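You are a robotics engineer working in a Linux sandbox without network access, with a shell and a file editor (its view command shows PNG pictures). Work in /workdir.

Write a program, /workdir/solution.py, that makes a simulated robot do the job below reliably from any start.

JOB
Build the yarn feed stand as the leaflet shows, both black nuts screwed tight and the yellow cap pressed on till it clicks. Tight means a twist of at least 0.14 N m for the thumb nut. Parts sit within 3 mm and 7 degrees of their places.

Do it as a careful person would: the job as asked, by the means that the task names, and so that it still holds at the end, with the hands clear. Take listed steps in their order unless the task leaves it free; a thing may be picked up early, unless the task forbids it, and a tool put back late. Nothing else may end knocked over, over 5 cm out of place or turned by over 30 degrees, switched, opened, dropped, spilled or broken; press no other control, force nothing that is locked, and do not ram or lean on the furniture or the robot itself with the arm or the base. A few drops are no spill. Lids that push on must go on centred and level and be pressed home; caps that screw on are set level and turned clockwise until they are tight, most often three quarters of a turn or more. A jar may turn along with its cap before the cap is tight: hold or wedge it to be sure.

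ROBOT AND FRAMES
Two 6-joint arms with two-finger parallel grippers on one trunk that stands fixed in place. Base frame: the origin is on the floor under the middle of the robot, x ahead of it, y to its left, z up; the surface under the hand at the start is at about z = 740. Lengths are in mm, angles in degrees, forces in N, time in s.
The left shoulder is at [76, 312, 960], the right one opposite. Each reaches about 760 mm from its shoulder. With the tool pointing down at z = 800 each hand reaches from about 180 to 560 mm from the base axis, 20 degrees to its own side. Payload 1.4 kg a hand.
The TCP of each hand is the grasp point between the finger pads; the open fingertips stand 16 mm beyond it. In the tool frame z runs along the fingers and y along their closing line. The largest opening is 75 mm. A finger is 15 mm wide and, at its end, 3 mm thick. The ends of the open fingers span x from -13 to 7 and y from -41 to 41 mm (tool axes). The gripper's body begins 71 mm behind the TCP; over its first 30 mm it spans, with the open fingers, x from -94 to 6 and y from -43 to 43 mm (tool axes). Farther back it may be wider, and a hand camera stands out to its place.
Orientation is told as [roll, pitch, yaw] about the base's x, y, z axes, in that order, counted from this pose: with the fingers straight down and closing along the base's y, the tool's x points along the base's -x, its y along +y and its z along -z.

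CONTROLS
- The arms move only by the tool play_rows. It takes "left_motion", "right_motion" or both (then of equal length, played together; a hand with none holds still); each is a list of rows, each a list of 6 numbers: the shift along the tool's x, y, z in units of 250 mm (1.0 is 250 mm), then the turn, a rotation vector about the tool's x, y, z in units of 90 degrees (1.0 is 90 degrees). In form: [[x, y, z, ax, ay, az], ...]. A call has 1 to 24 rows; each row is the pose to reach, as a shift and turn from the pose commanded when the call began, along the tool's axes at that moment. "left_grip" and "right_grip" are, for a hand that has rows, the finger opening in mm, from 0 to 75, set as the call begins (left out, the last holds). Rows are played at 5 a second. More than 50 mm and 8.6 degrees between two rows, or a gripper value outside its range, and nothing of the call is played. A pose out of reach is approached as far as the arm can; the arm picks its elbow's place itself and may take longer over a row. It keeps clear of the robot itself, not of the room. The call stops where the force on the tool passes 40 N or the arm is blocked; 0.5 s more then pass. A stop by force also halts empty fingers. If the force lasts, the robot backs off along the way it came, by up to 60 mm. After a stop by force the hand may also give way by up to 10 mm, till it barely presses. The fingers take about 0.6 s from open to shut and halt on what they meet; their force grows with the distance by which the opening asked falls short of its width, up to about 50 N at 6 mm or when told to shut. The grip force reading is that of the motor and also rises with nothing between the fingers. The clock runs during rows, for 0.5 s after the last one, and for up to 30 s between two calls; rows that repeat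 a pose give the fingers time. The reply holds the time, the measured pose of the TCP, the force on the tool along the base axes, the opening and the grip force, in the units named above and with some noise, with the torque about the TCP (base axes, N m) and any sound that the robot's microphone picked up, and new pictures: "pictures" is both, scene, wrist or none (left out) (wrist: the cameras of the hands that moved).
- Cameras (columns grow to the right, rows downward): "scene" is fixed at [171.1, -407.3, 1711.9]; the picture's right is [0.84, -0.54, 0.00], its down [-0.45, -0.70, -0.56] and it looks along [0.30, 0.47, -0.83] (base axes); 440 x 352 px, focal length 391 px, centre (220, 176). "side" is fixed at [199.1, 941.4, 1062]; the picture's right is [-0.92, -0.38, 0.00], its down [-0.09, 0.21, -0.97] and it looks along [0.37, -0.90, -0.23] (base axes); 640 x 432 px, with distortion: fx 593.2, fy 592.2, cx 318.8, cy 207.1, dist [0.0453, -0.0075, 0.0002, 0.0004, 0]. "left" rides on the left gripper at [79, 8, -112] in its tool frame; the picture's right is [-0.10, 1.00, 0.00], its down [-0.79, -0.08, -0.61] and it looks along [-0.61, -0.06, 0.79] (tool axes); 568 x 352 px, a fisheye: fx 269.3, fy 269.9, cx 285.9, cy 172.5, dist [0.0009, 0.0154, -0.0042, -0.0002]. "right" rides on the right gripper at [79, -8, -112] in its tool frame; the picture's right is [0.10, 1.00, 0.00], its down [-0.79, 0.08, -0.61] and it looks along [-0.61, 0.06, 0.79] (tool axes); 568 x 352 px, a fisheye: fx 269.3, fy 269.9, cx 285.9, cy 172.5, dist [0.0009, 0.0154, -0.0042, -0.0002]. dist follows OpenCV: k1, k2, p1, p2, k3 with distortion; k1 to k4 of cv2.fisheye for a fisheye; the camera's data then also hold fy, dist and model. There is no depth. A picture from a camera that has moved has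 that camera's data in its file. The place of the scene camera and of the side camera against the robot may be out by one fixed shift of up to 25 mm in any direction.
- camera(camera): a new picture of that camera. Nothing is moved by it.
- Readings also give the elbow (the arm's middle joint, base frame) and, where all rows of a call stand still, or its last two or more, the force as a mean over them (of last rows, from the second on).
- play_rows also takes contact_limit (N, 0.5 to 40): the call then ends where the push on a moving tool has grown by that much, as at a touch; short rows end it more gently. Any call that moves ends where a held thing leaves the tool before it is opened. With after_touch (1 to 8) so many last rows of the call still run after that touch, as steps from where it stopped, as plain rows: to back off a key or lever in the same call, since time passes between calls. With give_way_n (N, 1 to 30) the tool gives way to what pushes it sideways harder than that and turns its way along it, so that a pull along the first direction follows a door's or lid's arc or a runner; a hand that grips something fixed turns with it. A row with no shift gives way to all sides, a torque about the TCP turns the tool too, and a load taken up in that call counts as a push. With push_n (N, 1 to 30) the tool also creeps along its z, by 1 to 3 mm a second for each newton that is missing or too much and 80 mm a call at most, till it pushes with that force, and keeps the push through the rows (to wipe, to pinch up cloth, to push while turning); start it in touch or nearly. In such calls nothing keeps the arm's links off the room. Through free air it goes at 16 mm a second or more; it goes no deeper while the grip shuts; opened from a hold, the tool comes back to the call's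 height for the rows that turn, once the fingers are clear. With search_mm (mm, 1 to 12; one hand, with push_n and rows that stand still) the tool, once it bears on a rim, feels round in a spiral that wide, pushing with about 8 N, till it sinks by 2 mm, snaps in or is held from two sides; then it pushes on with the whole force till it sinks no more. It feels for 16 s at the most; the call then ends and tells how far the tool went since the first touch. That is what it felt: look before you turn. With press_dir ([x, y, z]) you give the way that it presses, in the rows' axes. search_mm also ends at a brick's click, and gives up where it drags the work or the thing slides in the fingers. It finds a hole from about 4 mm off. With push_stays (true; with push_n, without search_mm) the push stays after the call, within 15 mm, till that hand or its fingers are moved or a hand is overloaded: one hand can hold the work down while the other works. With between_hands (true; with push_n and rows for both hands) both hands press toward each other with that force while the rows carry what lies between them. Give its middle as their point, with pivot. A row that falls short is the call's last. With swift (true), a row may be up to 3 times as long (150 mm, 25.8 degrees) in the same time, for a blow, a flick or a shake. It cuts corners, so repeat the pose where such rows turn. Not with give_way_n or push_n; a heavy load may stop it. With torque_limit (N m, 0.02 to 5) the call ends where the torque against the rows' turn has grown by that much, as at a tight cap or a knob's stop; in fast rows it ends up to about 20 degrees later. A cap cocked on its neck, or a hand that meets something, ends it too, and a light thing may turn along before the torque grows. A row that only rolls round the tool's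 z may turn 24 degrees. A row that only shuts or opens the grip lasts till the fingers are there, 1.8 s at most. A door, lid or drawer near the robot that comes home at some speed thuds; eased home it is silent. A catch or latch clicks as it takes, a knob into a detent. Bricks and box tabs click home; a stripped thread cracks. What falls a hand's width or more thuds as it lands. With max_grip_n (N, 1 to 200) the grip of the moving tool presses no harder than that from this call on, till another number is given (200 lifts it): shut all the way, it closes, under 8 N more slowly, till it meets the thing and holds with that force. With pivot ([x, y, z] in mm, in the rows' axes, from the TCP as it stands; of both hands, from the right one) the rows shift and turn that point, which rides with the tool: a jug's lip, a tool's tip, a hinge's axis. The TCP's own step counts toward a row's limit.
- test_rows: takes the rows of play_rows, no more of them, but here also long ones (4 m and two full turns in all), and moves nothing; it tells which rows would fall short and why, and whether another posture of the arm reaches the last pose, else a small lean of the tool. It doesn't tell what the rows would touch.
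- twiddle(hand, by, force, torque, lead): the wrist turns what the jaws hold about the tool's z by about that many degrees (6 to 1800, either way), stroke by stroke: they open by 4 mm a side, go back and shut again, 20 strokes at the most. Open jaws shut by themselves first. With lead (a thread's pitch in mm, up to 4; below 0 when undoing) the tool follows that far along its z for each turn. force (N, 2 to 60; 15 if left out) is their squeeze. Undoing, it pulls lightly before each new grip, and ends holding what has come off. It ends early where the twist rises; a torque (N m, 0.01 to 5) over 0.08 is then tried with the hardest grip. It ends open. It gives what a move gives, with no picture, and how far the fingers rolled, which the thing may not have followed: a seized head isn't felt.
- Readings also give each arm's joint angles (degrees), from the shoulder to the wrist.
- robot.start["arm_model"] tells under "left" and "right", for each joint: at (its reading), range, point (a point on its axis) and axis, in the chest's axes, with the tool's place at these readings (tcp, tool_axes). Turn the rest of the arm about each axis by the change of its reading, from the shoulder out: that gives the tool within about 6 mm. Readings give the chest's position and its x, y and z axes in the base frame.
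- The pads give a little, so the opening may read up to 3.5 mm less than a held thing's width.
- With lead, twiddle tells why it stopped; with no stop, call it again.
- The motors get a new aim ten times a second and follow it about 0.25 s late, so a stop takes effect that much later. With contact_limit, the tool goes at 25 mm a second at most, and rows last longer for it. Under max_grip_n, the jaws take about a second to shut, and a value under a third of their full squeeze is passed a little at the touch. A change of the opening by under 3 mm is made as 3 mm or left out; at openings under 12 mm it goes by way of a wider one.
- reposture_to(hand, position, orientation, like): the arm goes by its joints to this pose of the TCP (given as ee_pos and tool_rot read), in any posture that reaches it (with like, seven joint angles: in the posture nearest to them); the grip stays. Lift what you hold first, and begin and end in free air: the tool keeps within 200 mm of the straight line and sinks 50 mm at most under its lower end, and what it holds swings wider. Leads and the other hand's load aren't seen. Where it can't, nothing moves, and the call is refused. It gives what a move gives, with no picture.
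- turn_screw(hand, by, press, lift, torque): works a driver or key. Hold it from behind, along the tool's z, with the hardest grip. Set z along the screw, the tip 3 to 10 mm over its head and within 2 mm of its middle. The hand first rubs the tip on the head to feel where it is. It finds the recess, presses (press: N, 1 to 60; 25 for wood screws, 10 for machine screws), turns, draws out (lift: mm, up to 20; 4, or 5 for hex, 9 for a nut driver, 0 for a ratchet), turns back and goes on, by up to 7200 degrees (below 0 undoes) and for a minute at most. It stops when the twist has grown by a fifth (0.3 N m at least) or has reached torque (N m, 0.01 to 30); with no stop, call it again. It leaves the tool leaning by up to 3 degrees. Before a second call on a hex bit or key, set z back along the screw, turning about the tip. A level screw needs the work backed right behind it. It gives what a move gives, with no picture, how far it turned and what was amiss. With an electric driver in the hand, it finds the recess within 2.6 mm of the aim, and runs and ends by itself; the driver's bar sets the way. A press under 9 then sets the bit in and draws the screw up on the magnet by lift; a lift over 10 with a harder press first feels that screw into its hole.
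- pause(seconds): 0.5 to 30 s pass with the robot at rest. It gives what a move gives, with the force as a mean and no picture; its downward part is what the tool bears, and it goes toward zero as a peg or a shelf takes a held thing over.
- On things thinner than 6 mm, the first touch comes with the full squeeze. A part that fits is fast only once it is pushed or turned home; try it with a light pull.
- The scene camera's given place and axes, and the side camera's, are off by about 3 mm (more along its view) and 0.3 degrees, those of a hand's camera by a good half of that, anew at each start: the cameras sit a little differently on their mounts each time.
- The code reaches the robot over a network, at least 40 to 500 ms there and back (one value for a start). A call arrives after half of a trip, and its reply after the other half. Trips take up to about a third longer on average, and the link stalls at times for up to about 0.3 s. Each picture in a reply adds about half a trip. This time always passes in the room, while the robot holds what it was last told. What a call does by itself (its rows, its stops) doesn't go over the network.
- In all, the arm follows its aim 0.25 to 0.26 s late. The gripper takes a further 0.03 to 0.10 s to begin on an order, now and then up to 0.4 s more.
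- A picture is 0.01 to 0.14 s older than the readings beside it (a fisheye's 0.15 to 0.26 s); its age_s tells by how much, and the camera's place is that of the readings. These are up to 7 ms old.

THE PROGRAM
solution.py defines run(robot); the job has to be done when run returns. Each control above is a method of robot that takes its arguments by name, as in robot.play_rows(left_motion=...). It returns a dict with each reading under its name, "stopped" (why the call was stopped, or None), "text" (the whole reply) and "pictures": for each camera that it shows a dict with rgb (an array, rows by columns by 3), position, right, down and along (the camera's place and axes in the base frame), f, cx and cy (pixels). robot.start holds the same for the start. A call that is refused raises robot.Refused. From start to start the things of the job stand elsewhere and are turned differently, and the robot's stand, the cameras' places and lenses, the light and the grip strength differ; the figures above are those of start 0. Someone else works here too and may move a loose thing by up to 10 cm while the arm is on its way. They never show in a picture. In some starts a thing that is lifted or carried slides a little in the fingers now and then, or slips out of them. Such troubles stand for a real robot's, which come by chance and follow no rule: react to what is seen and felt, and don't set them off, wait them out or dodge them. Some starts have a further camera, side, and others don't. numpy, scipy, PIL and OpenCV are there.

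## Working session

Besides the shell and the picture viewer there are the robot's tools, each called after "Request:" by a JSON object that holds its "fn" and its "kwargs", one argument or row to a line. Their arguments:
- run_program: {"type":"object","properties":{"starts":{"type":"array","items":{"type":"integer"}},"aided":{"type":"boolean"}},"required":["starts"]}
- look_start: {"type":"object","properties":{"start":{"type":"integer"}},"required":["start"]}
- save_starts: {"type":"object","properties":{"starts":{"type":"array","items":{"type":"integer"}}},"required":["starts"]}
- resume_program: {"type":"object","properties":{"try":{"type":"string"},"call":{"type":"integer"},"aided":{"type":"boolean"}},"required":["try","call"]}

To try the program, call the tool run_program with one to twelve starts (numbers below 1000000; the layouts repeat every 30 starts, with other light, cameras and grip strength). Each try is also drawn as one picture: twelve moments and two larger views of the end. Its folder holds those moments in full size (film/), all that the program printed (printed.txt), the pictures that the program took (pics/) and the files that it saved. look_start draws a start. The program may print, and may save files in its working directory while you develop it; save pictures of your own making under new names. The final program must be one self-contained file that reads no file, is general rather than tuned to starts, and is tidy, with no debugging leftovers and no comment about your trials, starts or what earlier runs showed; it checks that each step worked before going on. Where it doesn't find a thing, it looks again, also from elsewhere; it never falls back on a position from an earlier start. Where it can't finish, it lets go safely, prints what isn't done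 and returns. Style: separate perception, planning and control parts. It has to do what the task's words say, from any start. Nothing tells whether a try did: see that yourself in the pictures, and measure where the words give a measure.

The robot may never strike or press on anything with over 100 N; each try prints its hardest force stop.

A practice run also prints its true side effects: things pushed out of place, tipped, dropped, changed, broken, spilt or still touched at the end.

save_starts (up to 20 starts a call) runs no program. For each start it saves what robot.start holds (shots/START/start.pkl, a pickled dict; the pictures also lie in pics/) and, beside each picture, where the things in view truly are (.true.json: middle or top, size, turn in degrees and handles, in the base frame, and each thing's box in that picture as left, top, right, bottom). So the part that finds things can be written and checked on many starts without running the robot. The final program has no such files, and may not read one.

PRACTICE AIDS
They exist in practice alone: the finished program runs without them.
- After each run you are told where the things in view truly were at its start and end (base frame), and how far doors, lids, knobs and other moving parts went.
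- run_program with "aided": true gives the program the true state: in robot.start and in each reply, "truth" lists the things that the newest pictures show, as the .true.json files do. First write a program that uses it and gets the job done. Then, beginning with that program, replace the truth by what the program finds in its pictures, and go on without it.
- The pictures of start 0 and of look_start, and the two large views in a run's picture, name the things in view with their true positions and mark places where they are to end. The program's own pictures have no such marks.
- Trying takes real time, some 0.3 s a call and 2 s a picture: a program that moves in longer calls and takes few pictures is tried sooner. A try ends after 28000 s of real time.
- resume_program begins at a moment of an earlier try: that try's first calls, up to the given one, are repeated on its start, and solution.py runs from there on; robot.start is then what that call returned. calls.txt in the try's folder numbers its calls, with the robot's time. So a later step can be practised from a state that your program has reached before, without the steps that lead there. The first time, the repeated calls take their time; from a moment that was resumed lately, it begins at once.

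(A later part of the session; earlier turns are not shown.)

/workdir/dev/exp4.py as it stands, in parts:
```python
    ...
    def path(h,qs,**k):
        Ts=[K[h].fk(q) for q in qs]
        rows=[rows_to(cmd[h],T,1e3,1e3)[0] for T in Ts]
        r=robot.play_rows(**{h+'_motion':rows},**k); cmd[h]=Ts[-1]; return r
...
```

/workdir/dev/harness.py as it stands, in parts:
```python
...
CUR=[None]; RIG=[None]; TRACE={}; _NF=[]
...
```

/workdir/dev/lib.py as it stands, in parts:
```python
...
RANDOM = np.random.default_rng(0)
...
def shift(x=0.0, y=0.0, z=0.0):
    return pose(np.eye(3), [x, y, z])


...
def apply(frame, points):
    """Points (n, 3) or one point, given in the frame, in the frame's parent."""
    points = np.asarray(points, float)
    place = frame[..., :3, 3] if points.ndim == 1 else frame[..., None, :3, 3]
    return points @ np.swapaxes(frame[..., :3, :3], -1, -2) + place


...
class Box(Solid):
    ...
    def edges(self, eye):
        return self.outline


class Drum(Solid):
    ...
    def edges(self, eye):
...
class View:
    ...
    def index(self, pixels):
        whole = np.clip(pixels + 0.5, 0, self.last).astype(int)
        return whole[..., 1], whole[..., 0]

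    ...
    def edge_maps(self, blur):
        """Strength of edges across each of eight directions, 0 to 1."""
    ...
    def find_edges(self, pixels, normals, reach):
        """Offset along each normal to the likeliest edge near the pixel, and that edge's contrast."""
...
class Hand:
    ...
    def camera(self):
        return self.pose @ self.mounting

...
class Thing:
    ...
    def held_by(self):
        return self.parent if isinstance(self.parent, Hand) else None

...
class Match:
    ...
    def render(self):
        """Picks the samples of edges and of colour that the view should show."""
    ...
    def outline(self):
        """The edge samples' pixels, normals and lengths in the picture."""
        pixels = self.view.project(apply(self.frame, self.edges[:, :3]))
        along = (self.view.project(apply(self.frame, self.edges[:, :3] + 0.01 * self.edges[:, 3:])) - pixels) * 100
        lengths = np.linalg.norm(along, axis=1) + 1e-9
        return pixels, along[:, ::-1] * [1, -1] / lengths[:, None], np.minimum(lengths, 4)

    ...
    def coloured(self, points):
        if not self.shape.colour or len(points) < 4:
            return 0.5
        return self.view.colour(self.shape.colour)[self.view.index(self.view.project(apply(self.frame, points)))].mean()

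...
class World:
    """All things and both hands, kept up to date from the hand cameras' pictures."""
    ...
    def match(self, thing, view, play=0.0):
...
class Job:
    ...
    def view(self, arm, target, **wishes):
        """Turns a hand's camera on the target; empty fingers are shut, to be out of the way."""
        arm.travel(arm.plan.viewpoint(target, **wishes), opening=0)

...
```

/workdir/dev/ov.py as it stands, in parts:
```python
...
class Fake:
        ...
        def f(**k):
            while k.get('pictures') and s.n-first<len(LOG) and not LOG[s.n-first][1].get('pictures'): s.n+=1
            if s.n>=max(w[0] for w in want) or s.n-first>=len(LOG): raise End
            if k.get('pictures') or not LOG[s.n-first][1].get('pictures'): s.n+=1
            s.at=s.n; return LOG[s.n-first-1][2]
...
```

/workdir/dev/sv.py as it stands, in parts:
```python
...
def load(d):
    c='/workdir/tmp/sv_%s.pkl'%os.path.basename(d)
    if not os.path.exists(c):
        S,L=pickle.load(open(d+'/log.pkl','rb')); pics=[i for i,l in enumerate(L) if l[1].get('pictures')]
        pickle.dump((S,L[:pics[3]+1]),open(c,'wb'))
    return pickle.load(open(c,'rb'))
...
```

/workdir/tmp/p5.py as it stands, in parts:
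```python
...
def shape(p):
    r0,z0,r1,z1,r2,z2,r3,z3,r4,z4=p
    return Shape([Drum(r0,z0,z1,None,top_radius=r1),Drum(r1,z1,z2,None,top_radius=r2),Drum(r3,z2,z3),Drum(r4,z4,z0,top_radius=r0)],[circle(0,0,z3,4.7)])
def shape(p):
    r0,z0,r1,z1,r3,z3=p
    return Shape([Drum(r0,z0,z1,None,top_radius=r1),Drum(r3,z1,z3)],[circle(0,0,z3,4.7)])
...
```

View /workdir/tmp/m.png

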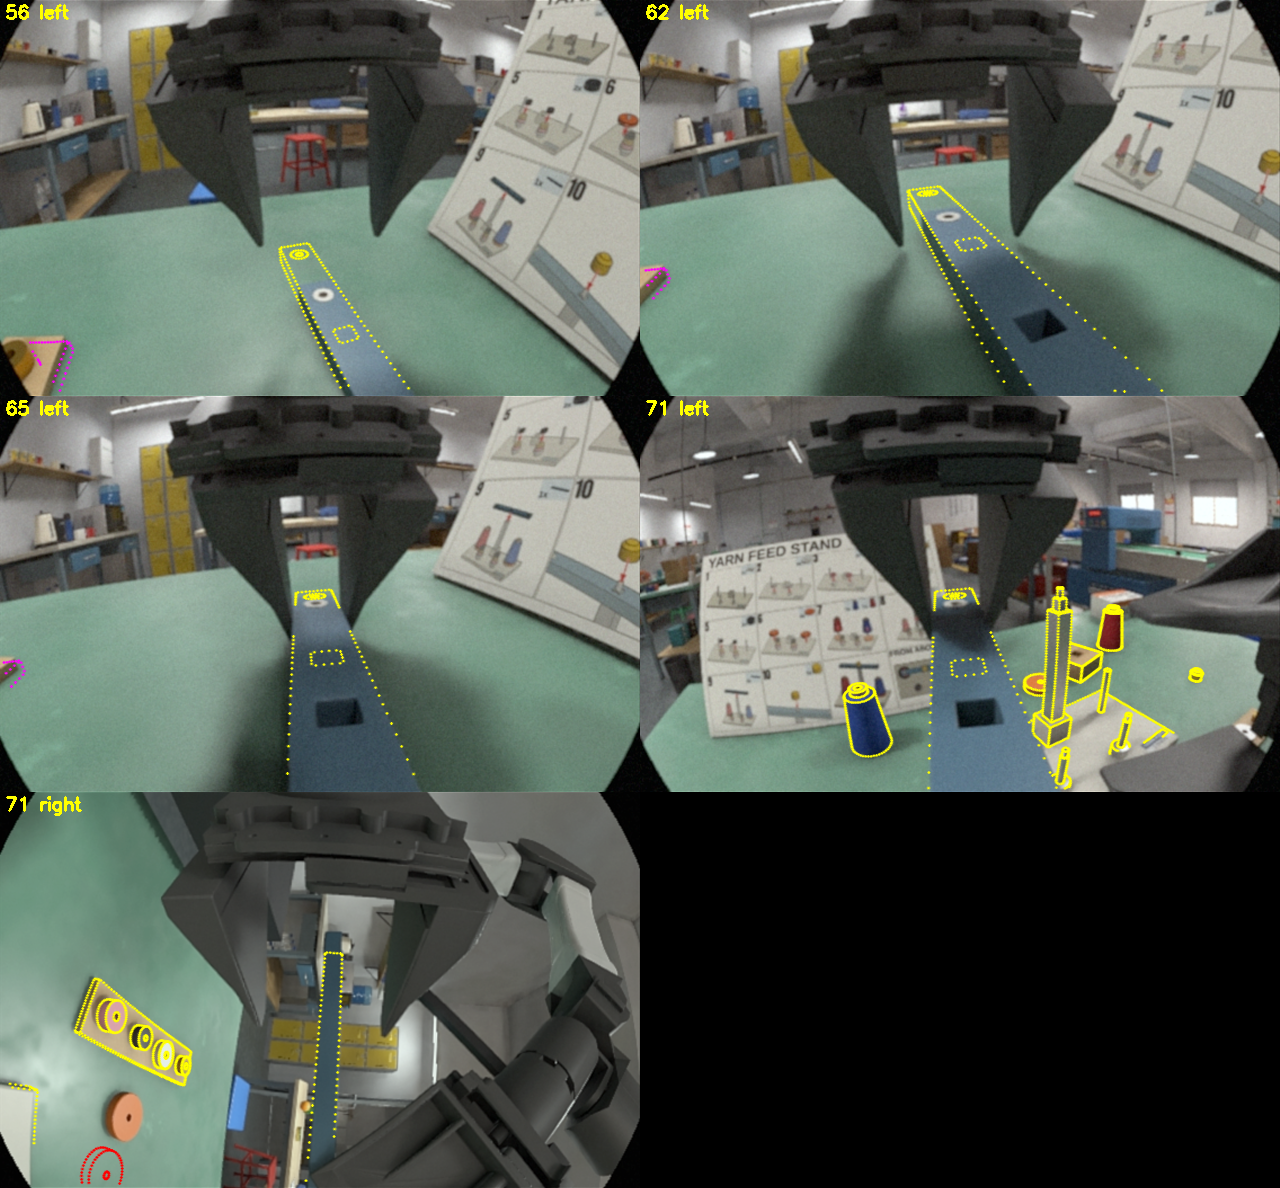

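```bash
cd /workdir && sed -n '/^class Match/,/^class /p' src/c_perception.py | head -150; grep -n "^class \|    def " src/c_perception.py | tail -42
```

```text
class Match:
    """The fit of one shape to one view; `frame` is the shape's pose in the camera's frame."""

    def __init__(self, view, shape, frame, cov, others):
        self.view, self.shape, self.frame, self.others = view, shape, frame, others
        self.prior, self.cov = frame, cov
        self.edge_share = self.least_share = self.colour_share = self.contrast = self.surprise = 0.0
        self.render()

    def first_hits(self, points):
        """For the rays to points of the shape: their lengths, where they end, and on which solid."""
        points = apply(self.frame, points)
        lengths = np.linalg.norm(points, axis=1)
        rays = points / lengths[:, None]
        own = [(invert(self.frame), solid) for solid in self.shape.solids]
        depths = np.array([solid.hit(back[:3, 3], rays @ back[:3, :3].T) for back, solid in own + self.others])
        depths = np.vstack([np.full(len(rays), 1e6), depths])
        return lengths, depths.min(0), depths.argmin(0) - 1

    def render(self):
        """Picks the samples of edges and of colour that the view should show."""
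        shape, view = self.shape, self.view
        edges = shape.edges(invert(self.frame)[:3, 3])
        points = np.vstack([edges[:, :3], shape.inside, shape.around])
        role = np.repeat([0, 1, 2], [len(edges), len(shape.inside), len(shape.around)])
        lengths, depths, hits = self.first_hits(points)
        shown = view.shows(view.project(apply(self.frame, points)))
        alike = np.array([solid.colour == shape.colour for solid in shape.solids]
                         + [solid.colour == shape.colour for _, solid in self.others] + [False])[hits]
        own = (hits >= 0) & (hits < len(shape.solids))
        self.edges = edges[(shown & (depths > lengths - 0.4))[role == 0]]
        self.inside = points[shown & (role == 1) & own & alike]
        self.around = points[shown & (role == 2) & ~own & ~alike & (depths > lengths)]
        self.exposure = (shown & own)[role == 1].mean()
        self.length = self.outline()[2].sum()

    def outline(self):
        """The edge samples' pixels, normals and lengths in the picture."""
        pixels = self.view.project(apply(self.frame, self.edges[:, :3]))
        along = (self.view.project(apply(self.frame, self.edges[:, :3] + 0.01 * self.edges[:, 3:])) - pixels) * 100
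        lengths = np.linalg.norm(along, axis=1) + 1e-9
        return pixels, along[:, ::-1] * [1, -1] / lengths[:, None], np.minimum(lengths, 4)

    def flow(self, points):
        """The points' pixels, and how these move with each number of a twist of the shape."""
        nudges = np.vstack([np.zeros(6), np.eye(6) * 1e-4])
        pixels = self.view.project(apply(self.frame @ twist(nudges), points))
        return pixels[0], (pixels[1:] - pixels[0]) * 1e4

    def blur(self, cov):
        """By how many pixels the edges are uncertain."""
        flow = self.flow(self.edges[:, :3])[1]
        return np.sqrt(np.einsum("ink,ij,jnk->n", flow, cov, flow).mean())

    def sighted(self, sway):
        """Takes in that the shape's middle is on its line of sight to within so many mm."""
        pixel = self.flow(self.shape.centre[None])[1][:, 0].T
        noise = (sway * self.view.focal[0] / np.linalg.norm(apply(self.frame, self.shape.centre))) ** 2 * np.eye(2)
        self.cov = self.cov - self.cov @ pixel.T @ np.linalg.solve(pixel @ self.cov @ pixel.T + noise, pixel @ self.cov)

    def fit(self):
        self.search()
        self.refine()
        return self

    def visible(self):
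        return self.length > 25 and len(self.edges) >= 12

    def search(self):
        """Narrows down the pose by drawing from its uncertainty and keeping the best draws."""
        cov, precision = self.cov, np.linalg.inv(self.cov + spread(0.3, 0.2 * DEG))
        for _ in range(7):
            if not self.visible() or (blur := self.blur(cov)) < 1.0:
                return
            values, vectors = np.linalg.eigh(cov)
            draws = RANDOM.normal(size=(1500 if blur > 4 else 500, 6)) * np.sqrt(np.abs(values)) @ vectors.T * 1.3
            draws[0] = 0
            away = draws + untwist(invert(self.prior) @ self.frame)
            merit = self.merit(draws, 3.0 if blur > 6 else 1.5 if blur > 2 else 1.0)
            best = draws[np.argsort(0.006 * (away @ precision * away).sum(1) - merit)[:12]]
            self.frame = self.frame @ twist(best[:2].mean(0))
            cov = 0.7 * np.cov(best.T) + 0.1 * cov
            self.render()

    def merit(self, draws, blur):
        def pixels(points):
            centre, flow = self.flow(points)
            return self.view.index(centre + np.tensordot(draws, flow, 1))

        some = slice(None, None, len(self.edges) // 250 + 1)
        _, normals, lengths = (part[some] for part in self.outline())
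        direction = np.round(np.arctan2(normals[:, 1], normals[:, 0]) * 8 / np.pi).astype(int) % 8
        merit = self.view.edge_maps(blur)[(direction, *pixels(self.edges[some, :3]))] @ lengths / lengths.sum()
        for points, weight in ((self.inside, 0.4), (self.around, -0.3)):
            if self.shape.colour and len(points) > 8:
                merit += weight * self.view.colour(self.shape.colour)[pixels(points[:70])].mean(1)
        return merit

    def refine(self):
        """Fits the edges to a fraction of a pixel and rates the result."""
        for reach in (2.0, 1.5, 1.0, 1.0):
            if not self.visible():
                return
            pixels, normals, lengths = self.outline()
            offsets, contrast = self.view.find_edges(pixels, normals, reach)
            slope = np.einsum("ink,nk->ni", self.flow(self.edges[:, :3])[1], normals)
            clear = np.clip((contrast - 0.025) / 0.1, 0, 1)
            weights = lengths / 4 * clear / (1 + (offsets / (0.45 * reach)) ** 2) / 0.4 ** 2
            information, pull = slope.T @ (slope * weights[:, None]), slope.T @ (weights * offsets)
            to_prior = untwist(invert(self.frame) @ self.prior)
            step = np.linalg.solve(np.eye(6) + self.cov @ information, self.cov @ pull + to_prior)
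            self.measured = self.frame @ twist(step), np.linalg.solve(
                information + np.diag(np.repeat([1e-3, 1.0], 3)), pull - information @ step)
            self.frame = self.frame @ twist(step)
        self.information = np.linalg.solve(np.eye(6) + information @ self.model_error(), information)
        away = untwist(invert(self.prior) @ self.frame) + self.measured[1]
        self.surprise = away @ np.linalg.solve(np.eye(6) + self.information @ self.cov, self.information @ away)
        met = lengths * ((np.abs(offsets - slope @ step) < 0.8) & (contrast > 0.045))
        across = self.edges[:, 3:5] ** 2 / (self.edges[:, 3:] ** 2).sum(1, keepdims=True)
        self.edge_share, self.least_share = met.sum() / lengths.sum(), (met @ across / (lengths @ across + 3)).min()
        self.colour_share, around = (self.coloured(points) for points in (self.inside, self.around))
        self.contrast = self.colour_share - around

    def coloured(self, points):
        if not self.shape.colour or len(points) < 4:
            return 0.5
        return self.view.colour(self.shape.colour)[self.view.index(self.view.project(apply(self.frame, points)))].mean()

    def model_error(self):
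        """What slightly wrong sizes and edges make of the pose, however many samples there are."""
        middle = self.edges[:, :3].mean(0)
        sight = middle - invert(self.frame)[:3, 3]
        slip = 0.07 + 0.1 * np.linalg.norm(sight) / self.view.focal[0]
        share = 1.3 * slip / np.sqrt(((self.edges[:, :3] - middle) ** 2).sum(1).mean())
        cov = spread(slip, share)
        cov[:3, :3] += np.outer(sight, sight) * share ** 2
        carry = adjoint(shift(*middle))
        return carry @ cov @ carry.T

    def confirmed(self):
        return (self.visible() and self.surprise < 40 and self.edge_share > 0.45
                and self.edge_share + self.colour_share / 2 > 0.75)

    def doubtful(self):
        return self.length > 90 and self.exposure > 0.3 and (self.edge_share < 0.72 or self.surprise > 25)

    def absent(self):
        return self.length > 55 and self.exposure > 0.7 and self.edge_share < 0.4 and self.colour_share < 0.15

    def convincing(self):
332:    def render(self):
349:    def outline(self):
356:    def flow(self, points):
362:    def blur(self, cov):
367:    def sighted(self, sway):
373:    def fit(self):
378:    def visible(self):
381:    def search(self):
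397:    def merit(self, draws, blur):
398:        def pixels(points):
411:    def refine(self):
436:    def coloured(self, points):
441:    def model_error(self):
452:    def confirmed(self):
456:    def doubtful(self):
459:    def absent(self):
462:    def convincing(self):
467:    def on_table(self):
477:class World:
480:    def __init__(self, start):
486:    def all(self, kind):
489:    def one(self, kind):
492:    def standing(self):
495:    def held(self, hand):
498:    def solids(self, without=()):
503:    def room_round(self, thing, frames):
509:    def relation(self, thing, hand):
514:    def match(self, thing, view, play=0.0):
526:    def accept(self, thing, match):
529:        def predict():
535:    def rematch(self, thing, match):
545:    def track(self, thing, views, may_shift=True):
566:    def in_sight(thing, view):
570:    def support(self, places):
580:    def candidates(self, shape, posture, view, loose):
582:        def rate(frames, count):
614:    def free(self, thing, frame):
620:    def discover(self, thing, view):
645:    def discover_in_seat(self, thing, view):
659:    def relocate(self, fixture, view):
667:    def survey(self, views):
678:    def discover_all(self, view):
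```

```bash
cd /workdir && python3 - <<'EOF'
import pickle,numpy as np
S,L=pickle.load(open('/workdir/runs/033_start357/log.pkl','rb'))
for n in range(28,240):
    r=L[n-1][2]; T=r.get('truth',[]) if L[n-1][1].get('pictures') else []
    if T and (n<50 or n%3==0): print(n,r['right_ee_pos'],r['right_tool_rot'],[(x['centre'],x['yaw'],x['tilt'],x['foot_top_z'][0]) for x in T if x['name'] in('square mast',)])
EOF
sed -n '1,/checkpoint guide bar left/p' runs/033_start357/notes.txt | cut -c1-130 | tail -22
```

```text
31 [533.9, 44.3, 948.9] [4.0, -59.0, -1.9] [([535.0, 39.0, 881.0], -89.0, 2, 790.0)]
33 [541.1, 41.5, 918.5] [4.1, -56.7, -1.4] [([539.0, 37.0, 852.0], -88.0, 0, 761.0)]
35 [541.2, 41.5, 911.2] [4.6, -57.0, -2.1] [([539.0, 37.0, 846.0], -88.0, 0, 754.0)]
37 [540.4, 42.4, 910.6] [4.4, -57.0, -1.8] [([539.0, 37.0, 846.0], -88.0, 0, 754.0)]
39 [539.7, 43.1, 910.8] [4.3, -57.1, -1.6] [([539.0, 37.0, 846.0], -88.0, 0, 754.0)]
41 [540.4, 41.5, 916.7] [4.7, -57.3, -2.2] [([539.0, 37.0, 851.0], -88.0, 0, 759.0)]
44 [539.9, 43.0, 910.7] [3.9, -57.4, -1.2] [([539.0, 37.0, 846.0], -88.0, 0, 754.0)]
48 [540.9, 41.9, 918.0] [4.1, -57.4, -2.0] [([539.0, 38.0, 852.0], -89.0, 0, 760.0)]
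72 [541.6, 40.8, 917.5] [4.8, -58.5, -2.7] [([539.0, 37.0, 852.0], -88.0, 0, 760.0)]
78 [539.0, 43.0, 910.6] [4.3, -59.0, -2.1] [([539.0, 37.0, 846.0], -89.0, 0, 754.0)]
96 [541.4, 40.3, 922.4] [4.8, -59.7, -3.0] [([539.0, 37.0, 856.0], -89.0, 0, 765.0)]
102 [540.6, 41.3, 911.6] [4.6, -60.8, -2.7] [([539.0, 37.0, 846.0], -89.0, 0, 754.0)]
114 [541.2, 40.2, 911.0] [5.2, -61.1, -3.3] [([539.0, 37.0, 846.0], -89.0, 0, 754.0)]
126 [535.5, 38.0, 958.6] [7.5, -64.7, -6.3] [([538.0, 33.0, 891.0], -90.0, 3, 800.0)]
135 [539.6, 38.8, 911.6] [6.8, -63.1, -4.8] [([538.0, 36.0, 846.0], -88.0, 1, 754.0)]
147 [536.6, 39.1, 958.2] [8.3, -67.4, -6.5] [([539.0, 35.0, 891.0], -89.0, 3, 799.0)]
156 [538.7, 38.2, 911.3] [8.5, -67.0, -6.8] [([538.0, 36.0, 846.0], -89.0, 1, 754.0)]
168 [537.4, 37.3, 959.7] [10.2, -70.2, -9.2] [([540.0, 33.0, 893.0], -89.0, 3, 801.0)]
177 [538.8, 37.7, 913.1] [9.4, -68.8, -7.8] [([538.0, 36.0, 846.0], -89.0, 1, 755.0)]
189 [536.0, 38.9, 960.1] [11.5, -72.1, -10.4] [([538.0, 35.0, 892.0], -89.0, 3, 800.0)]
204 [535.9, 39.1, 961.3] [11.9, -73.4, -10.8] [([538.0, 35.0, 893.0], -89.0, 3, 801.0)]
219 [535.4, 38.5, 965.9] [13.2, -73.8, -11.5] [([538.0, 35.0, 898.0], -89.0, 3, 806.0)]
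228 [539.1, 38.5, 938.5] [9.4, -72.7, -7.7] [([538.0, 36.0, 872.0], -88.0, 0, 780.0)]
237 [510.0, 41.0, 918.2] [6.1, -72.2, -3.8] [([539.0, 37.0, 846.0], -88.0, 0, 754.0)]
[206 554] held mast True True [122.38  -0.2   41.64] 17.6 0.5
[207 558]    entered? [-1.13 -0.52] 6.8 6.8 [-1.6  0.7 -0.7]
[208 560]    lower [-1.46 -0.15 18.42] [-1.96 -0.35  3.19]
[209 566]    rub [-1.37  0.51 18.98] [-2.1 -0.4  1.6]
[211 568] held mast True True [121.89  -0.44  40.63] 17.6 0.65
[211 568] check on [-1.39 -0.09 19.69]
[211 568] TROUBLE the mast has not gone on
[219 584] shifted right mast [ -0.3   1.9 -17.8   1.3   0.1  -0.5] 0.64 0
[219 584] held mast True True [139.59  -0.12  46.74] 17.6 1.44
[221 589] held mast True True [139.34  -0.18  47.06] 17.6 0.58
[222 593]    entered? [-0.69  3.84] -1.5 -1.5 [-1.5 -2.2  0.1]
[223 599]    entered? [-4.05  5.1 ] -1.6 -1.6 [ 0.1 -0.3  1.1]
[224 604]    entered? [-4.22  7.2 ] -1.6 -1.6 [1.3 2.3 3.3]
[226 609] held mast True True [139.93  -0.32  45.54] 17.6 0.59
[228 614]    entered? [-0.18 -0.71] 1.4 1.7 [-1.39 -1.59 -0.96]
[229 620]    entered? [-1.44 -1.97] 8.3 8.3 [-1.1 -0.6 -0.2]
[230 622]    lower [-0.99 -1.66 10.12] [0.2  0.65 0.28]
[231 624]    lower [-1.08 -0.09  0.43] [-1.45 -0.09  2.74]
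[233 627] held mast True True [140.11  -0.29  44.6 ] 17.6 0.8
[233 627] check on [-1.02 -0.33  0.84]
[237 633] confirm True [-0.18 -0.04  1.02] 0.2
[237 633] checkpoint guide bar left
```

```bash
cd /workdir && python3 - <<'EOF'
import pickle,numpy as np
S,L=pickle.load(open('/workdir/runs/033_start357/log.pkl','rb'))
for n in range(14,34):
    r=L[n-1][2]; T=r.get('truth',[]) if L[n-1][1].get('pictures') else []
    print(n,r['right_ee_pos'],r['right_gripper_width'],r.get('heard',''),[(x['centre'],x['yaw'],x['tilt'],x['foot_top_z'][0]) for x in T if x['name'] in('square mast',)])
EOF
python3 dev/ov.py 033_start357 12 21 23 31 33 2>&1 | grep "mast"; sed -n '/^    def convincing/,/^    def in_sight/p' src/c_perception.py; sed -n '/^    def survey/,$p' src/c_perception.py
```

```text
14 [671.1, -135.6, 937.6] 60.5  []
15 [671.2, -135.6, 937.6] 60.5  [([676.0, -137.0, 837.0], -111.0, 0, 746.0)]
16 [675.0, -139.1, 869.4] 60.5  []
17 [674.9, -139.1, 869.4] 60.5  [([676.0, -137.0, 837.0], -111.0, 0, 746.0)]
18 [675.8, -138.4, 871.1] 60.5  []
19 [675.8, -138.3, 871.2] 60.5  [([676.0, -137.0, 837.0], -111.0, 0, 746.0)]
20 [677.2, -138.2, 873.6] 60.5  []
21 [677.2, -138.2, 873.6] 60.5  [([676.0, -137.0, 837.0], -111.0, 0, 746.0)]
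22 [677.3, -138.3, 873.6] 17.6  []
23 [677.4, -138.3, 873.6] 17.6  [([676.0, -138.0, 838.0], -111.0, 0, 746.0)]
24 [677.3, -137.4, 882.2] 17.6  []
25 [677.5, -138.4, 891.5] 17.6  []
26 [678.5, -136.2, 904.7] 17.6  []
27 [678.3, -137.9, 901.2] 17.6  []
28 [677.0, -136.1, 912.5] 17.6  []
29 [533.9, 44.5, 948.7] 17.6  []
30 [533.9, 44.4, 948.9] 17.6  []
31 [533.9, 44.3, 948.9] 17.6  [([535.0, 39.0, 881.0], -89.0, 2, 790.0)]
32 [541.0, 41.5, 918.4] 17.6  []
33 [541.1, 41.5, 918.5] 17.6  [([539.0, 37.0, 852.0], -88.0, 0, 761.0)]
21 right mast share 0.93 0.50 len 393 sur 1 moved [0. 0. 0. 0. 0. 0.]
23 right mast share 0.92 0.50 len 264 sur 2 moved [-0.3  0.2  0.  -0.1 -0.3  0.2]
31 left mast share 0.84 0.50 len 452 sur 2 moved [ 0.2  1.9 -1.6  0.5 -0.1 -0.3]
31 right mast share 0.72 0.50 len 272 sur 11 moved [-1.2 -0.5 -0.5 -0.2  0.5 -0.2]
33 left mast share 0.91 0.50 len 442 sur 1 moved [ 0.2 -0.1 -0.2  0.1 -0.1  0.2]
33 right mast share 0.84 0.50 len 276 sur 7 moved [-0.1 -0.2  0.2 -0.2  0.3  0.2]
    def convincing(self):
        needed = 0.78 if self.shape.size < 45 else 0.66
        return (self.length > 55 and self.exposure > 0.55 and self.edge_share > needed and self.least_share > 0.45
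                and self.contrast > 0.4 and self.on_table())

    def on_table(self):
        """Whether the bare ground round the foot has the table's colour; this rules out printed likenesses."""
        frame = self.view.hand.camera @ self.frame
        foot = apply(frame, 1.2 * self.shape.around - 0.2 * self.shape.centre)
        foot = apply(invert(frame), foot * [1, 1, 0] + self.shape.ground(frame) * UP)
        pixels = self.view.project(apply(self.frame, foot))
        bare = self.view.shows(pixels) & (self.first_hits(foot)[2] < 0)
        return bare.mean() < 0.25 or self.view.colour("table")[self.view.index(pixels[bare])].mean() > 0.35


class World:
    """All things and both hands, kept up to date from the hand cameras' pictures."""

    def __init__(self, start):
        self.belief = Belief()
        self.hands = {side: Hand(self.belief, start, side) for side in ("left", "right")}
        self.things = [Thing(self.belief, kind) for kind, count in KIT.items() for _ in range(count)]
        self.one("mast").last_seat = self.one("block"), shift(z=MAST_IN_BLOCK), None

    def all(self, kind):
        return [thing for thing in self.things if thing.kind == kind]

    def one(self, kind):
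        return self.all(kind)[0]

    def standing(self):
        return [thing for thing in self.things if thing.known and not thing.held_by()]

    def held(self, hand):
        return next((thing for thing in self.things if thing.held_by() is hand), None)

    def solids(self, without=()):
        """The known things' solids as (frame, solid)."""
        frames = [(thing.pose, thing) for thing in self.things if thing.known and thing not in without]
        return [(frame, solid) for frame, thing in frames for solid in thing.shape.solids]

    def room_round(self, thing, frames):
        """The gap between a thing at each of these poses and all others."""
        points = apply(frames, thing.shape.inside)
        return np.min([solid.distance(apply(invert(frame), points)).min(-1)
                       for frame, solid in self.solids([thing])], axis=0)

    def relation(self, thing, hand):
        """The thing's pose in the hand's camera, and that pose's slope in the state."""
        frame = thing.pose
        return invert(hand.camera) @ frame, adjoint(invert(frame)) @ (thing.slope() - hand.camera_slope())

    def match(self, thing, view, play=0.0):
        frame, slope = self.relation(thing, view.hand)
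        solids = self.solids([thing]) + [pair for hand in self.hands.values() for pair in hand.solids()]
        camera = view.hand.camera
        others = [(invert(place) @ camera, solid) for place, solid in solids]
        sight = apply(frame, thing.shape.centre)
        sight_line = sight / np.linalg.norm(sight)
        others = [(back, solid) for back, solid in others
                  if np.linalg.norm(np.cross(solid.centre - back[:3, 3], back[:3, :3] @ sight_line))
                  < solid.radius + 1.3 * thing.shape.size + 30]
        return Match(view, thing.shape, frame, slope @ self.belief.cov @ slope.T + play, others)

    def accept(self, thing, match):
        fitted, rest = match.measured

        def predict():
            frame, slope = self.relation(thing, match.view.hand)
            return slope, untwist(invert(frame) @ fitted) + rest

        self.belief.fuse(predict, match.information)

    def rematch(self, thing, match):
        """Tries whether the thing fits clearly better if it has shifted, and if so takes that in."""
        play = thing.play()
        wider = self.match(thing, match.view, play).fit()
        better = wider.confirmed() and wider.edge_share > max(0.7, match.edge_share + 0.15 * (match.surprise < 40))
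        if better:
            thing.loosen(play)
            self.accept(thing, wider)
        return better

    def track(self, thing, views, may_shift=True):
        """Updates a known thing. Gives True if it is seen, False if it should have been, else None."""
        seen = None
        for view in views:
            match = self.match(thing, view).fit()
            if may_shift and not thing.seated and match.doubtful() and self.rematch(thing, match):
                self.track(thing, [other for other in views if other is not view], may_shift=False)
                return True
            if match.confirmed():
                self.accept(thing, match)
                seen = True
                if thing.only_from is not None and np.linalg.norm(view.hand.camera[:3, 3] - thing.only_from) > 60:
                    thing.only_from = None if match.convincing() else thing.only_from
            elif not seen and match.visible() and match.exposure > 0.5:
                seen = False
                if may_shift and thing.loose() and match.absent():
                    thing.lose()
                    break
        return seen

    @staticmethod
    def in_sight(thing, view):
    def survey(self, views):
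        """Tracks what is known and looks for the rest. Tells for each thing what tracking has given."""
        seen = {thing: self.track(thing, [view for view in views if self.in_sight(thing, view)])
                for thing in self.things if thing.known}
        for view in views:
            for thing in seen:
                if thing.kind in FIXTURES and seen[thing] is False:
                    seen[thing] = self.relocate(thing, view)
            seen.update(dict.fromkeys(self.discover_all(view), True))
        return seen

    def discover_all(self, view):
        """Looks for the missing things, first for what the parts may lie on; gives those found."""
        missing = [thing for thing in self.things if not thing.known]
        for kind in KIT:
            for thing in self.all(kind):
                if not (thing.known or self.discover_in_seat(thing, view)
                        or thing.shape.colour and self.discover(thing, view)):
                    break
        return [thing for thing in missing if thing.known]
```

View /workdir/tmp/m.png

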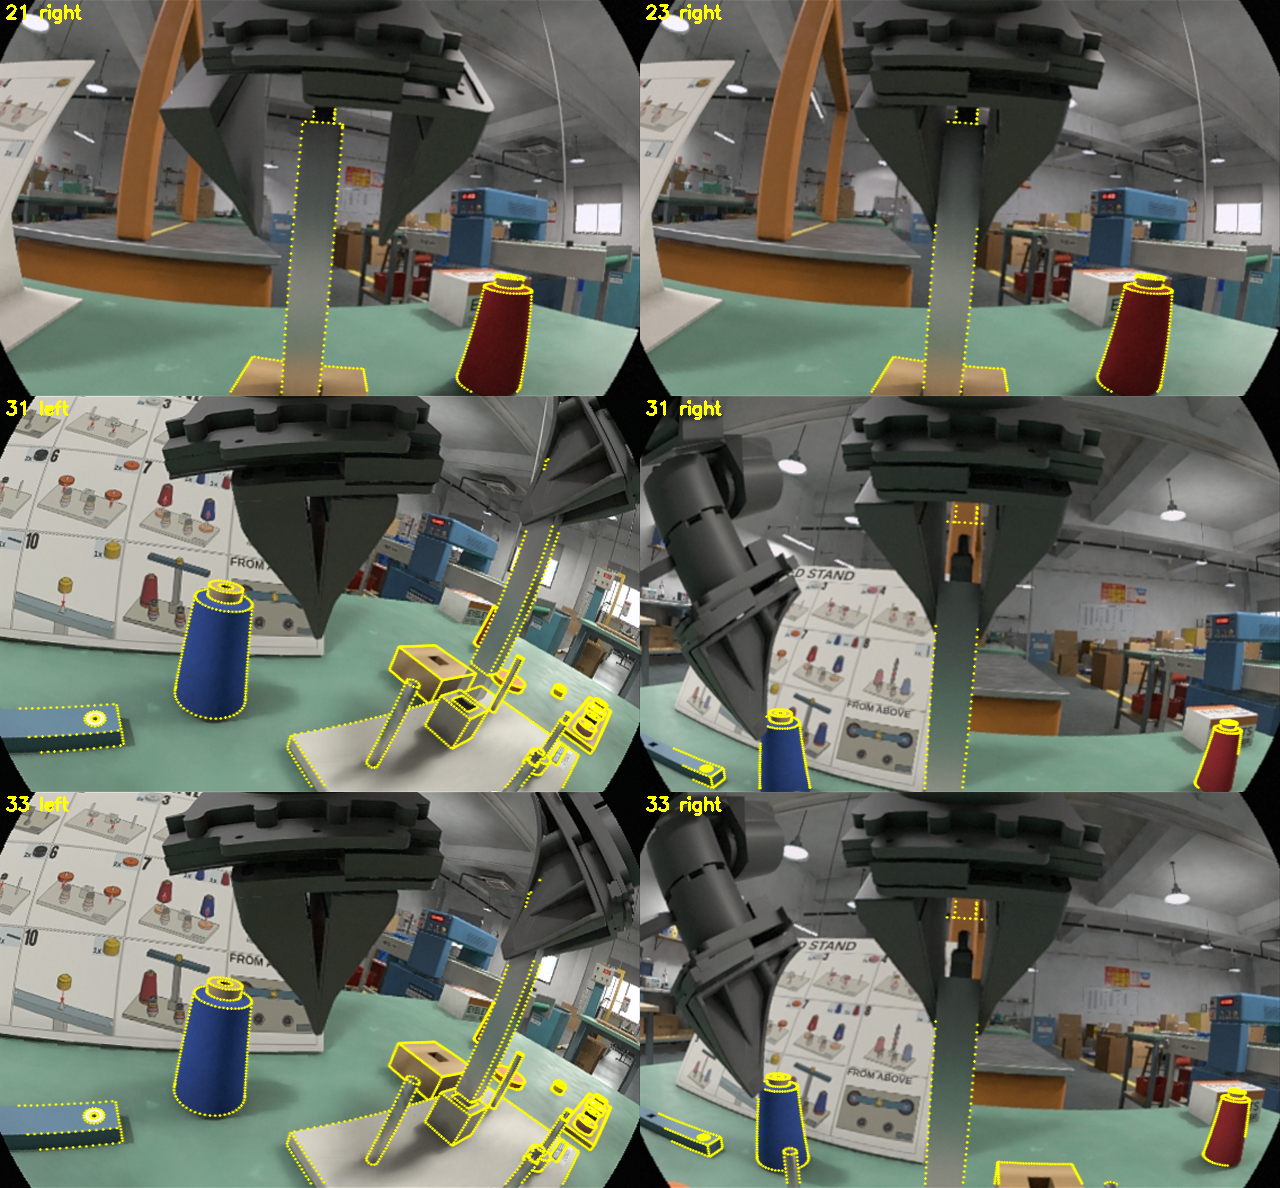

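```bash
cd /workdir && sed -n '/    def edge_maps/,/^class /p' src/c_perception.py | head -48; sed -n '/    def supposed/,/def pass_to/p' src/c_perception.py; sed -n '/^class Shape/,/^def /p' src/b_models.py | head -50; sed -n '/    def pose(self)/,+4p' src/c_perception.py | tail -6; grep -n "def seat" -A3 src/c_perception.py
```

```text
    def edge_maps(self, blur):
        """Strength of edges across each of eight directions, 0 to 1."""
        if blur not in self.maps:
            red, green, blue = cv2.split(cv2.GaussianBlur(np.log(self.rgb + 0.12), (0, 0), blur))
            features = np.dstack([red - green, blue - green, 0.45 * green]) * blur
            dx, dy = cv2.Sobel(features, cv2.CV_32F, 1, 0), cv2.Sobel(features, cv2.CV_32F, 0, 1)
            xx, xy, yy = (dx * dx).sum(2), (dx * dy).sum(2), (dy * dy).sum(2)
            angles = np.arange(8, dtype=np.float32)[:, None, None] * np.float32(np.pi / 8)
            power = xx * np.cos(angles) ** 2 + xy * np.sin(2 * angles) + yy * np.sin(angles) ** 2
            self.maps[blur] = np.sqrt(np.clip(power, 0, 1))
        return self.maps[blur]

    def find_edges(self, pixels, normals, reach):
        """Offset along each normal to the likeliest edge near the pixel, and that edge's contrast."""
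        steps = np.arange(-np.ceil(2 * reach) - 1, np.ceil(2 * reach) + 1.1, 0.5)
        along, profile = normals[:, ::-1] * [1, -1], 0
        for side in (-1, 0, 1):
            grid = ((pixels + side * along)[:, None] + steps[:, None] * normals[:, None]).astype(np.float32)
            profile = profile + cv2.remap(self.rgb, grid[..., 0], grid[..., 1], cv2.INTER_CUBIC) / 3
        slope = np.linalg.norm(profile[:, 2:] - profile[:, :-2], axis=2)
        before, here, after, steps = slope[:, :-2], slope[:, 1:-1], slope[:, 2:], steps[2:-2]
        merit = ((here >= before) & (here > after)) * np.sqrt(here) * np.exp(-0.5 * (steps / reach) ** 2)
        best = (np.arange(len(pixels)), merit.argmax(1))
        curve = np.minimum(before[best] - 2 * here[best] + after[best], -1e-9)
        offset = steps[best[1]] + np.clip(0.25 * (before[best] - after[best]) / curve, -0.5, 0.5)
        return offset, np.where(merit[best] > 0, here[best], 0)


class Belief:
    def supposed(self, frame):
        """For planning, the thing is taken to stand elsewhere for a while."""
        kept, (self.parent, self.local) = (self.parent, self.local), (None, frame)
        yield
        self.parent, self.local = kept

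    def loose(self):
        return self.known and not (self.place or self.held_by() or self.kind in FIXTURES)

    def pass_to(self, hand):
class Shape:
    """Solids and drawn edges of a kind of thing.

    `period` is the yaw after which it looks the same, and `topple` the angle at which it can lie on its side.
    """

    def __init__(self, solids, marks=(), period=0.0, topple=None):
        self.solids, self.marks, self.period = solids, list(marks), period
        self.colour = solids[0].colour
        self.corners = np.vstack([solid.corners for solid in solids])
        low, high = self.corners.min(0), self.corners.max(0)
        self.centre, self.size = (low + high) / 2, np.linalg.norm(high - low) / 2
        self.height, self.radius = high[2], high[1]
        body, margin = solids[0], np.clip(self.size / 2, 8, 20) * np.array([1, 1, 0])
        cloud = RANDOM.uniform(body.corners.min(0) - margin, body.corners.max(0) + margin, (6000, 3))
        self.inside, self.around = cloud[body.distance(cloud) < -1][:120], cloud[body.distance(cloud) > 2][:120]
        self.postures = [np.eye(4)]
        if topple:
            lying = twist([0, 0, 0, 0, topple, 0]) @ shift(*-self.centre)
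            self.postures.append(shift(z=-self.ground(lying)) @ lying)

    def ground(self, frame):
        return apply(frame, self.corners)[:, 2].min()

    def yaw_period(self, frame):
        return 2 * np.pi if toppled(frame) else self.period

    def sliding(self, frame, length, angle):
        """Covariance, in the shape's own axes, of a slide and a turn on the table."""
        lying, carry = toppled(frame), adjoint(pose(frame[:3, :3].T, self.centre))
        turns = (2 * DEG * lying, 2 * DEG * lying, angle * bool(self.yaw_period(frame)))
        return carry @ spread((length, length, 0.2 + lying), turns) @ carry.T

    def leaning(self):
        """Covariance of the pose where one side has come to lie on something."""
        return spread((0, 0, 4), np.r_[np.minimum(8 / self.corners.max(0)[1::-1], 14 * DEG), 0])

    def rests_flat(self, frame):
        return any(abs(lean_of(frame) - lean_of(posture)) < 3 * DEG for posture in self.postures)

    def edges(self, eye):
        return np.vstack([solid.edges(eye) for solid in self.solids] + self.marks)


def ring_shape(radius, height, bore, colour):
    def mounting(self):
    def pose(self):
        return self.seat @ twist(self.belief.mean[self.block])

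    def held_by(self):
        return self.parent if isinstance(self.parent, Hand) else None
237:    def seat(self):
238-        return self.local if self.parent is None else self.parent.pose @ self.local
239-
240-    @property
```

```bash
cd /workdir && cat > tmp/dbgs.py <<'EOF'
import pickle as _pk, sys as _sys
_DATA=[]; _tr=World.track; _OFF=np.arange(-90,91,1.0)
def _parts(m,axis):
    if len(m.edges)<3: return np.zeros(10)
    pixels,normals,lengths=m.outline(); cross=np.abs(m.edges[:,3:]@axis)/np.linalg.norm(m.edges[:,3:],axis=1)<0.8
    off,con=m.view.find_edges(pixels,normals,1.0); met=(np.abs(off)<1.0)&(con>0.045)
    d=np.round(np.arctan2(normals[:,1],normals[:,0])*8/np.pi).astype(int)%8
    e=m.view.edge_maps(1.5)[(d,*m.view.index(pixels))]
    return np.array([lengths@~cross,lengths@cross,lengths@(met&~cross),lengths@(met&cross),lengths@(e*~cross),lengths@(e*cross),len(m.inside),m.coloured(m.inside),len(m.around),m.coloured(m.around)])
def _t(self,thing,views,may_shift=True):
    r=_tr(self,thing,views,may_shift)
    if may_shift and r and thing.kind in('mast','guide bar') and thing.known and not thing.seated and views:
        near=min(np.linalg.norm(apply(thing.pose,thing.shape.centre)-v.hand.camera[:3,3]) for v in views)
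        if thing.held_by() or (thing.kind=='guide bar' and (near<260 or CUR[0].n%3==0)):
            st=RANDOM.bit_generator.state
            axis=np.eye(3)[2 if thing.kind=='mast' else 0]; out=[]
            for v in views:
                m=self.match(thing,v); f=m.frame; rows=[]
                for o in _OFF:
                    m.frame=f@shift(*o*axis); m.render(); rows.append(_parts(m,axis))
                out.append(rows)
            _DATA.append((CUR[0].n,thing.kind,bool(thing.held_by()),near,np.array(out)))
            _pk.dump(_DATA,open('/workdir/tmp/sl/'+_sys.argv[1]+'.pkl','wb'))
            RANDOM.bit_generator.state=st
    return r
World.track=_t
EOF
mkdir -p tmp/sl; time PRE="$(cat tmp/dbgs.py)" timeout 500 python3 dev/ov.py 033_start343 0 85 2>&1 | tail -3; python3 -c "
import pickle
D=pickle.load(open('/workdir/tmp/sl/033_start343.pkl','rb')); print([(d[0],d[1][:3],d[4].shape[0]) for d in D])"
```

```text
guide bar: the guide bar cannot be brought to its place with this grip
guide bar: the guide bar cannot be brought to its place with this grip
guide bar: the guide bar cannot be brought to its place with this grip
[(34, 'mas', 2), (36, 'gui', 2), (36, 'mas', 2), (41, 'mas', 2), (43, 'mas', 2), (47, 'mas', 2), (51, 'gui', 2), (56, 'gui', 1), (58, 'gui', 1), (60, 'gui', 1), (62, 'gui', 1), (65, 'gui', 1), (71, 'gui', 2), (73, 'gui', 2), (75, 'gui', 2), (79, 'gui', 2)]
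real	0m58.904s
user	0m56.440s
sys	0m0.366s
```

```bash
cd /workdir && cat > tmp/coll.sh <<'EOF'
#!/bin/bash
cd /workdir
for r in "$@"; do
  ck=0
  case $r in 031*) ck=$(grep "checkpoint mast" runs/$r/notes.txt | head -1 | sed 's/^\[\([0-9]*\) .*/\1/');; esac
  PRE="$(cat tmp/dbgs.py)" python3 dev/ov.py $r $ck 10000 >/dev/null 2>&1
done
EOF
chmod +x tmp/coll.sh; (tmp/coll.sh 033_start357 033_start333 033_start346 033_start353 031_start313 031_start314 031_start315 031_start316 031_start1026 &) ; (tmp/coll.sh 033_start334 033_start331 032_start330 032_start335 032_start342 032_start344 032_start350 031_start317 031_start318 031_start319 031_start320 031_start1028 &); sleep 20; cat > tmp/sl.py <<'EOF'
import pickle,glob,sys,numpy as np
np.set_printoptions(precision=1,suppress=True,linewidth=200)
OFF=np.arange(-90,91)
def ratings(A):
    Ll,Lc,Ml,Mc,El,Ec,ni,ci,na,ca=np.moveaxis(A.sum(0) if False else A,-1,0)
    return {'met':(2*(Ml+Mc)-Ll-Lc).sum(0),'cross':(2*Mc-Lc).sum(0),'cross3':(Mc-Lc/3).sum(0),'map':(El+Ec-.25*(Ll+Lc)).sum(0),'mapc':(Ec-.2*Lc).sum(0)}
if __name__=='__main__':
    import matplotlib
EOF
python3 - <<'EOF'
import sys; sys.path.insert(0,'/workdir/tmp')
from sl import *
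for n,kind,held,near,A in pickle.load(open('/workdir/tmp/sl/033_start343.pkl','rb')):
    R=ratings(A); print(n,kind[:4],held,round(near),'share %.2f'%(A[:,90,3].sum()/(A[:,90,1].sum()+1e-9)),' '.join('%s %d:%.0f/%.0f'%(k,OFF[r.argmax()],r.max(),r[90]) for k,r in R.items()))
EOF
```

```text
34 mast True 145 share 0.76 met 0:579/579 cross 0:30/30 cross3 0:25/25 map 0:290/290 mapc 0:32/32
36 guid False 276 share 0.92 met 0:437/437 cross 0:103/103 cross3 0:72/72 map 0:270/270 mapc 0:64/64
36 mast True 145 share 0.84 met 0:538/538 cross 0:37/37 cross3 0:27/27 map 0:245/245 mapc 0:28/28
41 mast True 145 share 0.95 met 0:543/543 cross 0:49/49 cross3 0:33/33 map -1:245/242 mapc 0:33/33
43 mast True 145 share 1.00 met 0:528/528 cross 0:28/28 cross3 0:19/19 map 0:225/225 mapc 0:18/18
47 mast True 145 share 1.00 met 29:435/412 cross 29:55/30 cross3 29:38/20 map -1:181/177 mapc 0:18/18
51 guid False 275 share 0.92 met 0:505/505 cross 0:97/97 cross3 0:68/68 map 0:309/309 mapc 0:59/59
56 guid False 170 share 0.07 met -53:344/33 cross -53:88/-91 cross3 -53:59/-28 map -53:170/69 mapc -53:39/-18
58 guid False 129 share 0.24 met -54:338/80 cross -54:72/-66 cross3 -54:59/-12 map -57:186/75 mapc -57:49/-20
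60 guid False 131 share 0.32 met -55:361/176 cross -54:71/-45 cross3 -54:58/-1 map -58:181/79 mapc -57:45/-19
62 guid False 130 share 0.19 met -56:327/82 cross -56:81/-74 cross3 -56:63/-17 map -56:181/78 mapc -56:46/-19
65 guid False 108 share 0.23 met -13:95/9 cross -13:38/-56 cross3 -13:37/-10 map -33:84/51 mapc -22:20/3
71 guid True 102 share 0.45 met -16:448/345 cross -15:41/-12 cross3 -15:42/15 map -24:352/239 mapc -25:62/2
73 guid True 103 share 0.27 met -14:403/277 cross -14:67/-60 cross3 -14:56/-8 map -25:359/250 mapc -25:67/4
75 guid True 103 share 0.43 met -15:349/226 cross -15:71/-14 cross3 -15:52/9 map -25:241/198 mapc 90:47/7
79 guid True 131 share 0.80 met 0:442/442 cross 0:59/59 cross3 0:46/46 map 0:294/294 mapc 89:64/61
```

```bash
cd /workdir && sleep 570; ls tmp/sl | wc -l
```

```text
22
```

```bash
cd /workdir && sleep 400; ls tmp/sl | wc -l; pgrep -f coll.sh | wc -l; python3 - <<'EOF'
import sys; sys.path.insert(0,'/workdir/tmp')
from sl import *
for n,kind,held,near,A in pickle.load(open('/workdir/tmp/sl/033_start357.pkl','rb'))[:12]:
    R=ratings(A); print(n,kind[:4],held,round(near),'share %.2f'%(A[:,90,3].sum()/(A[:,90,1].sum()+1e-9)),' '.join('%s %d:%.0f/%.0f'%(k,OFF[r.argmax()],r.max(),r[90]) for k,r in R.items()))
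EOF
```

```text
22
0
31 guid False 228 share 1.00 met 0:448/448 cross 0:141/141 cross3 0:94/94 map 0:260/260 mapc 0:80/80
31 mast True 142 share 0.13 met -26:670/474 cross -26:11/-43 cross3 -26:20/-12 map -27:344/212 mapc -27:45/-4
33 guid False 228 share 1.00 met 0:487/487 cross 0:143/143 cross3 0:95/95 map 0:286/286 mapc 0:83/83
33 mast True 142 share 0.43 met -27:642/540 cross -5:-1/-8 cross3 -5:13/6 map -27:319/227 mapc -27:30/-1
35 guid False 228 share 1.00 met 0:486/486 cross 0:143/143 cross3 0:95/95 map 0:285/285 mapc 0:83/83
35 mast True 142 share 0.12 met -27:562/464 cross 2:-2/-26 cross3 2:9/-7 map -27:314/233 mapc -27:31/-3
37 guid False 228 share 0.97 met 0:477/477 cross 0:137/137 cross3 0:93/93 map 0:284/284 mapc 0:84/84
37 mast True 142 share 0.20 met -26:592/473 cross -26:12/-20 cross3 -26:15/-4 map -27:314/236 mapc -27:30/-4
39 guid False 228 share 1.00 met 0:486/486 cross 0:149/149 cross3 0:100/100 map 0:285/285 mapc 0:86/86
39 mast True 142 share 0.12 met -26:593/491 cross -26:20/-26 cross3 -26:19/-7 map -27:314/233 mapc -27:31/-4
41 guid False 228 share 0.98 met 0:470/470 cross 0:143/143 cross3 0:97/97 map 0:278/278 mapc 0:86/86
41 mast True 141 share 0.50 met -27:601/520 cross -27:28/0 cross3 -27:23/10 map -28:321/230 mapc -28:30/-1
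```

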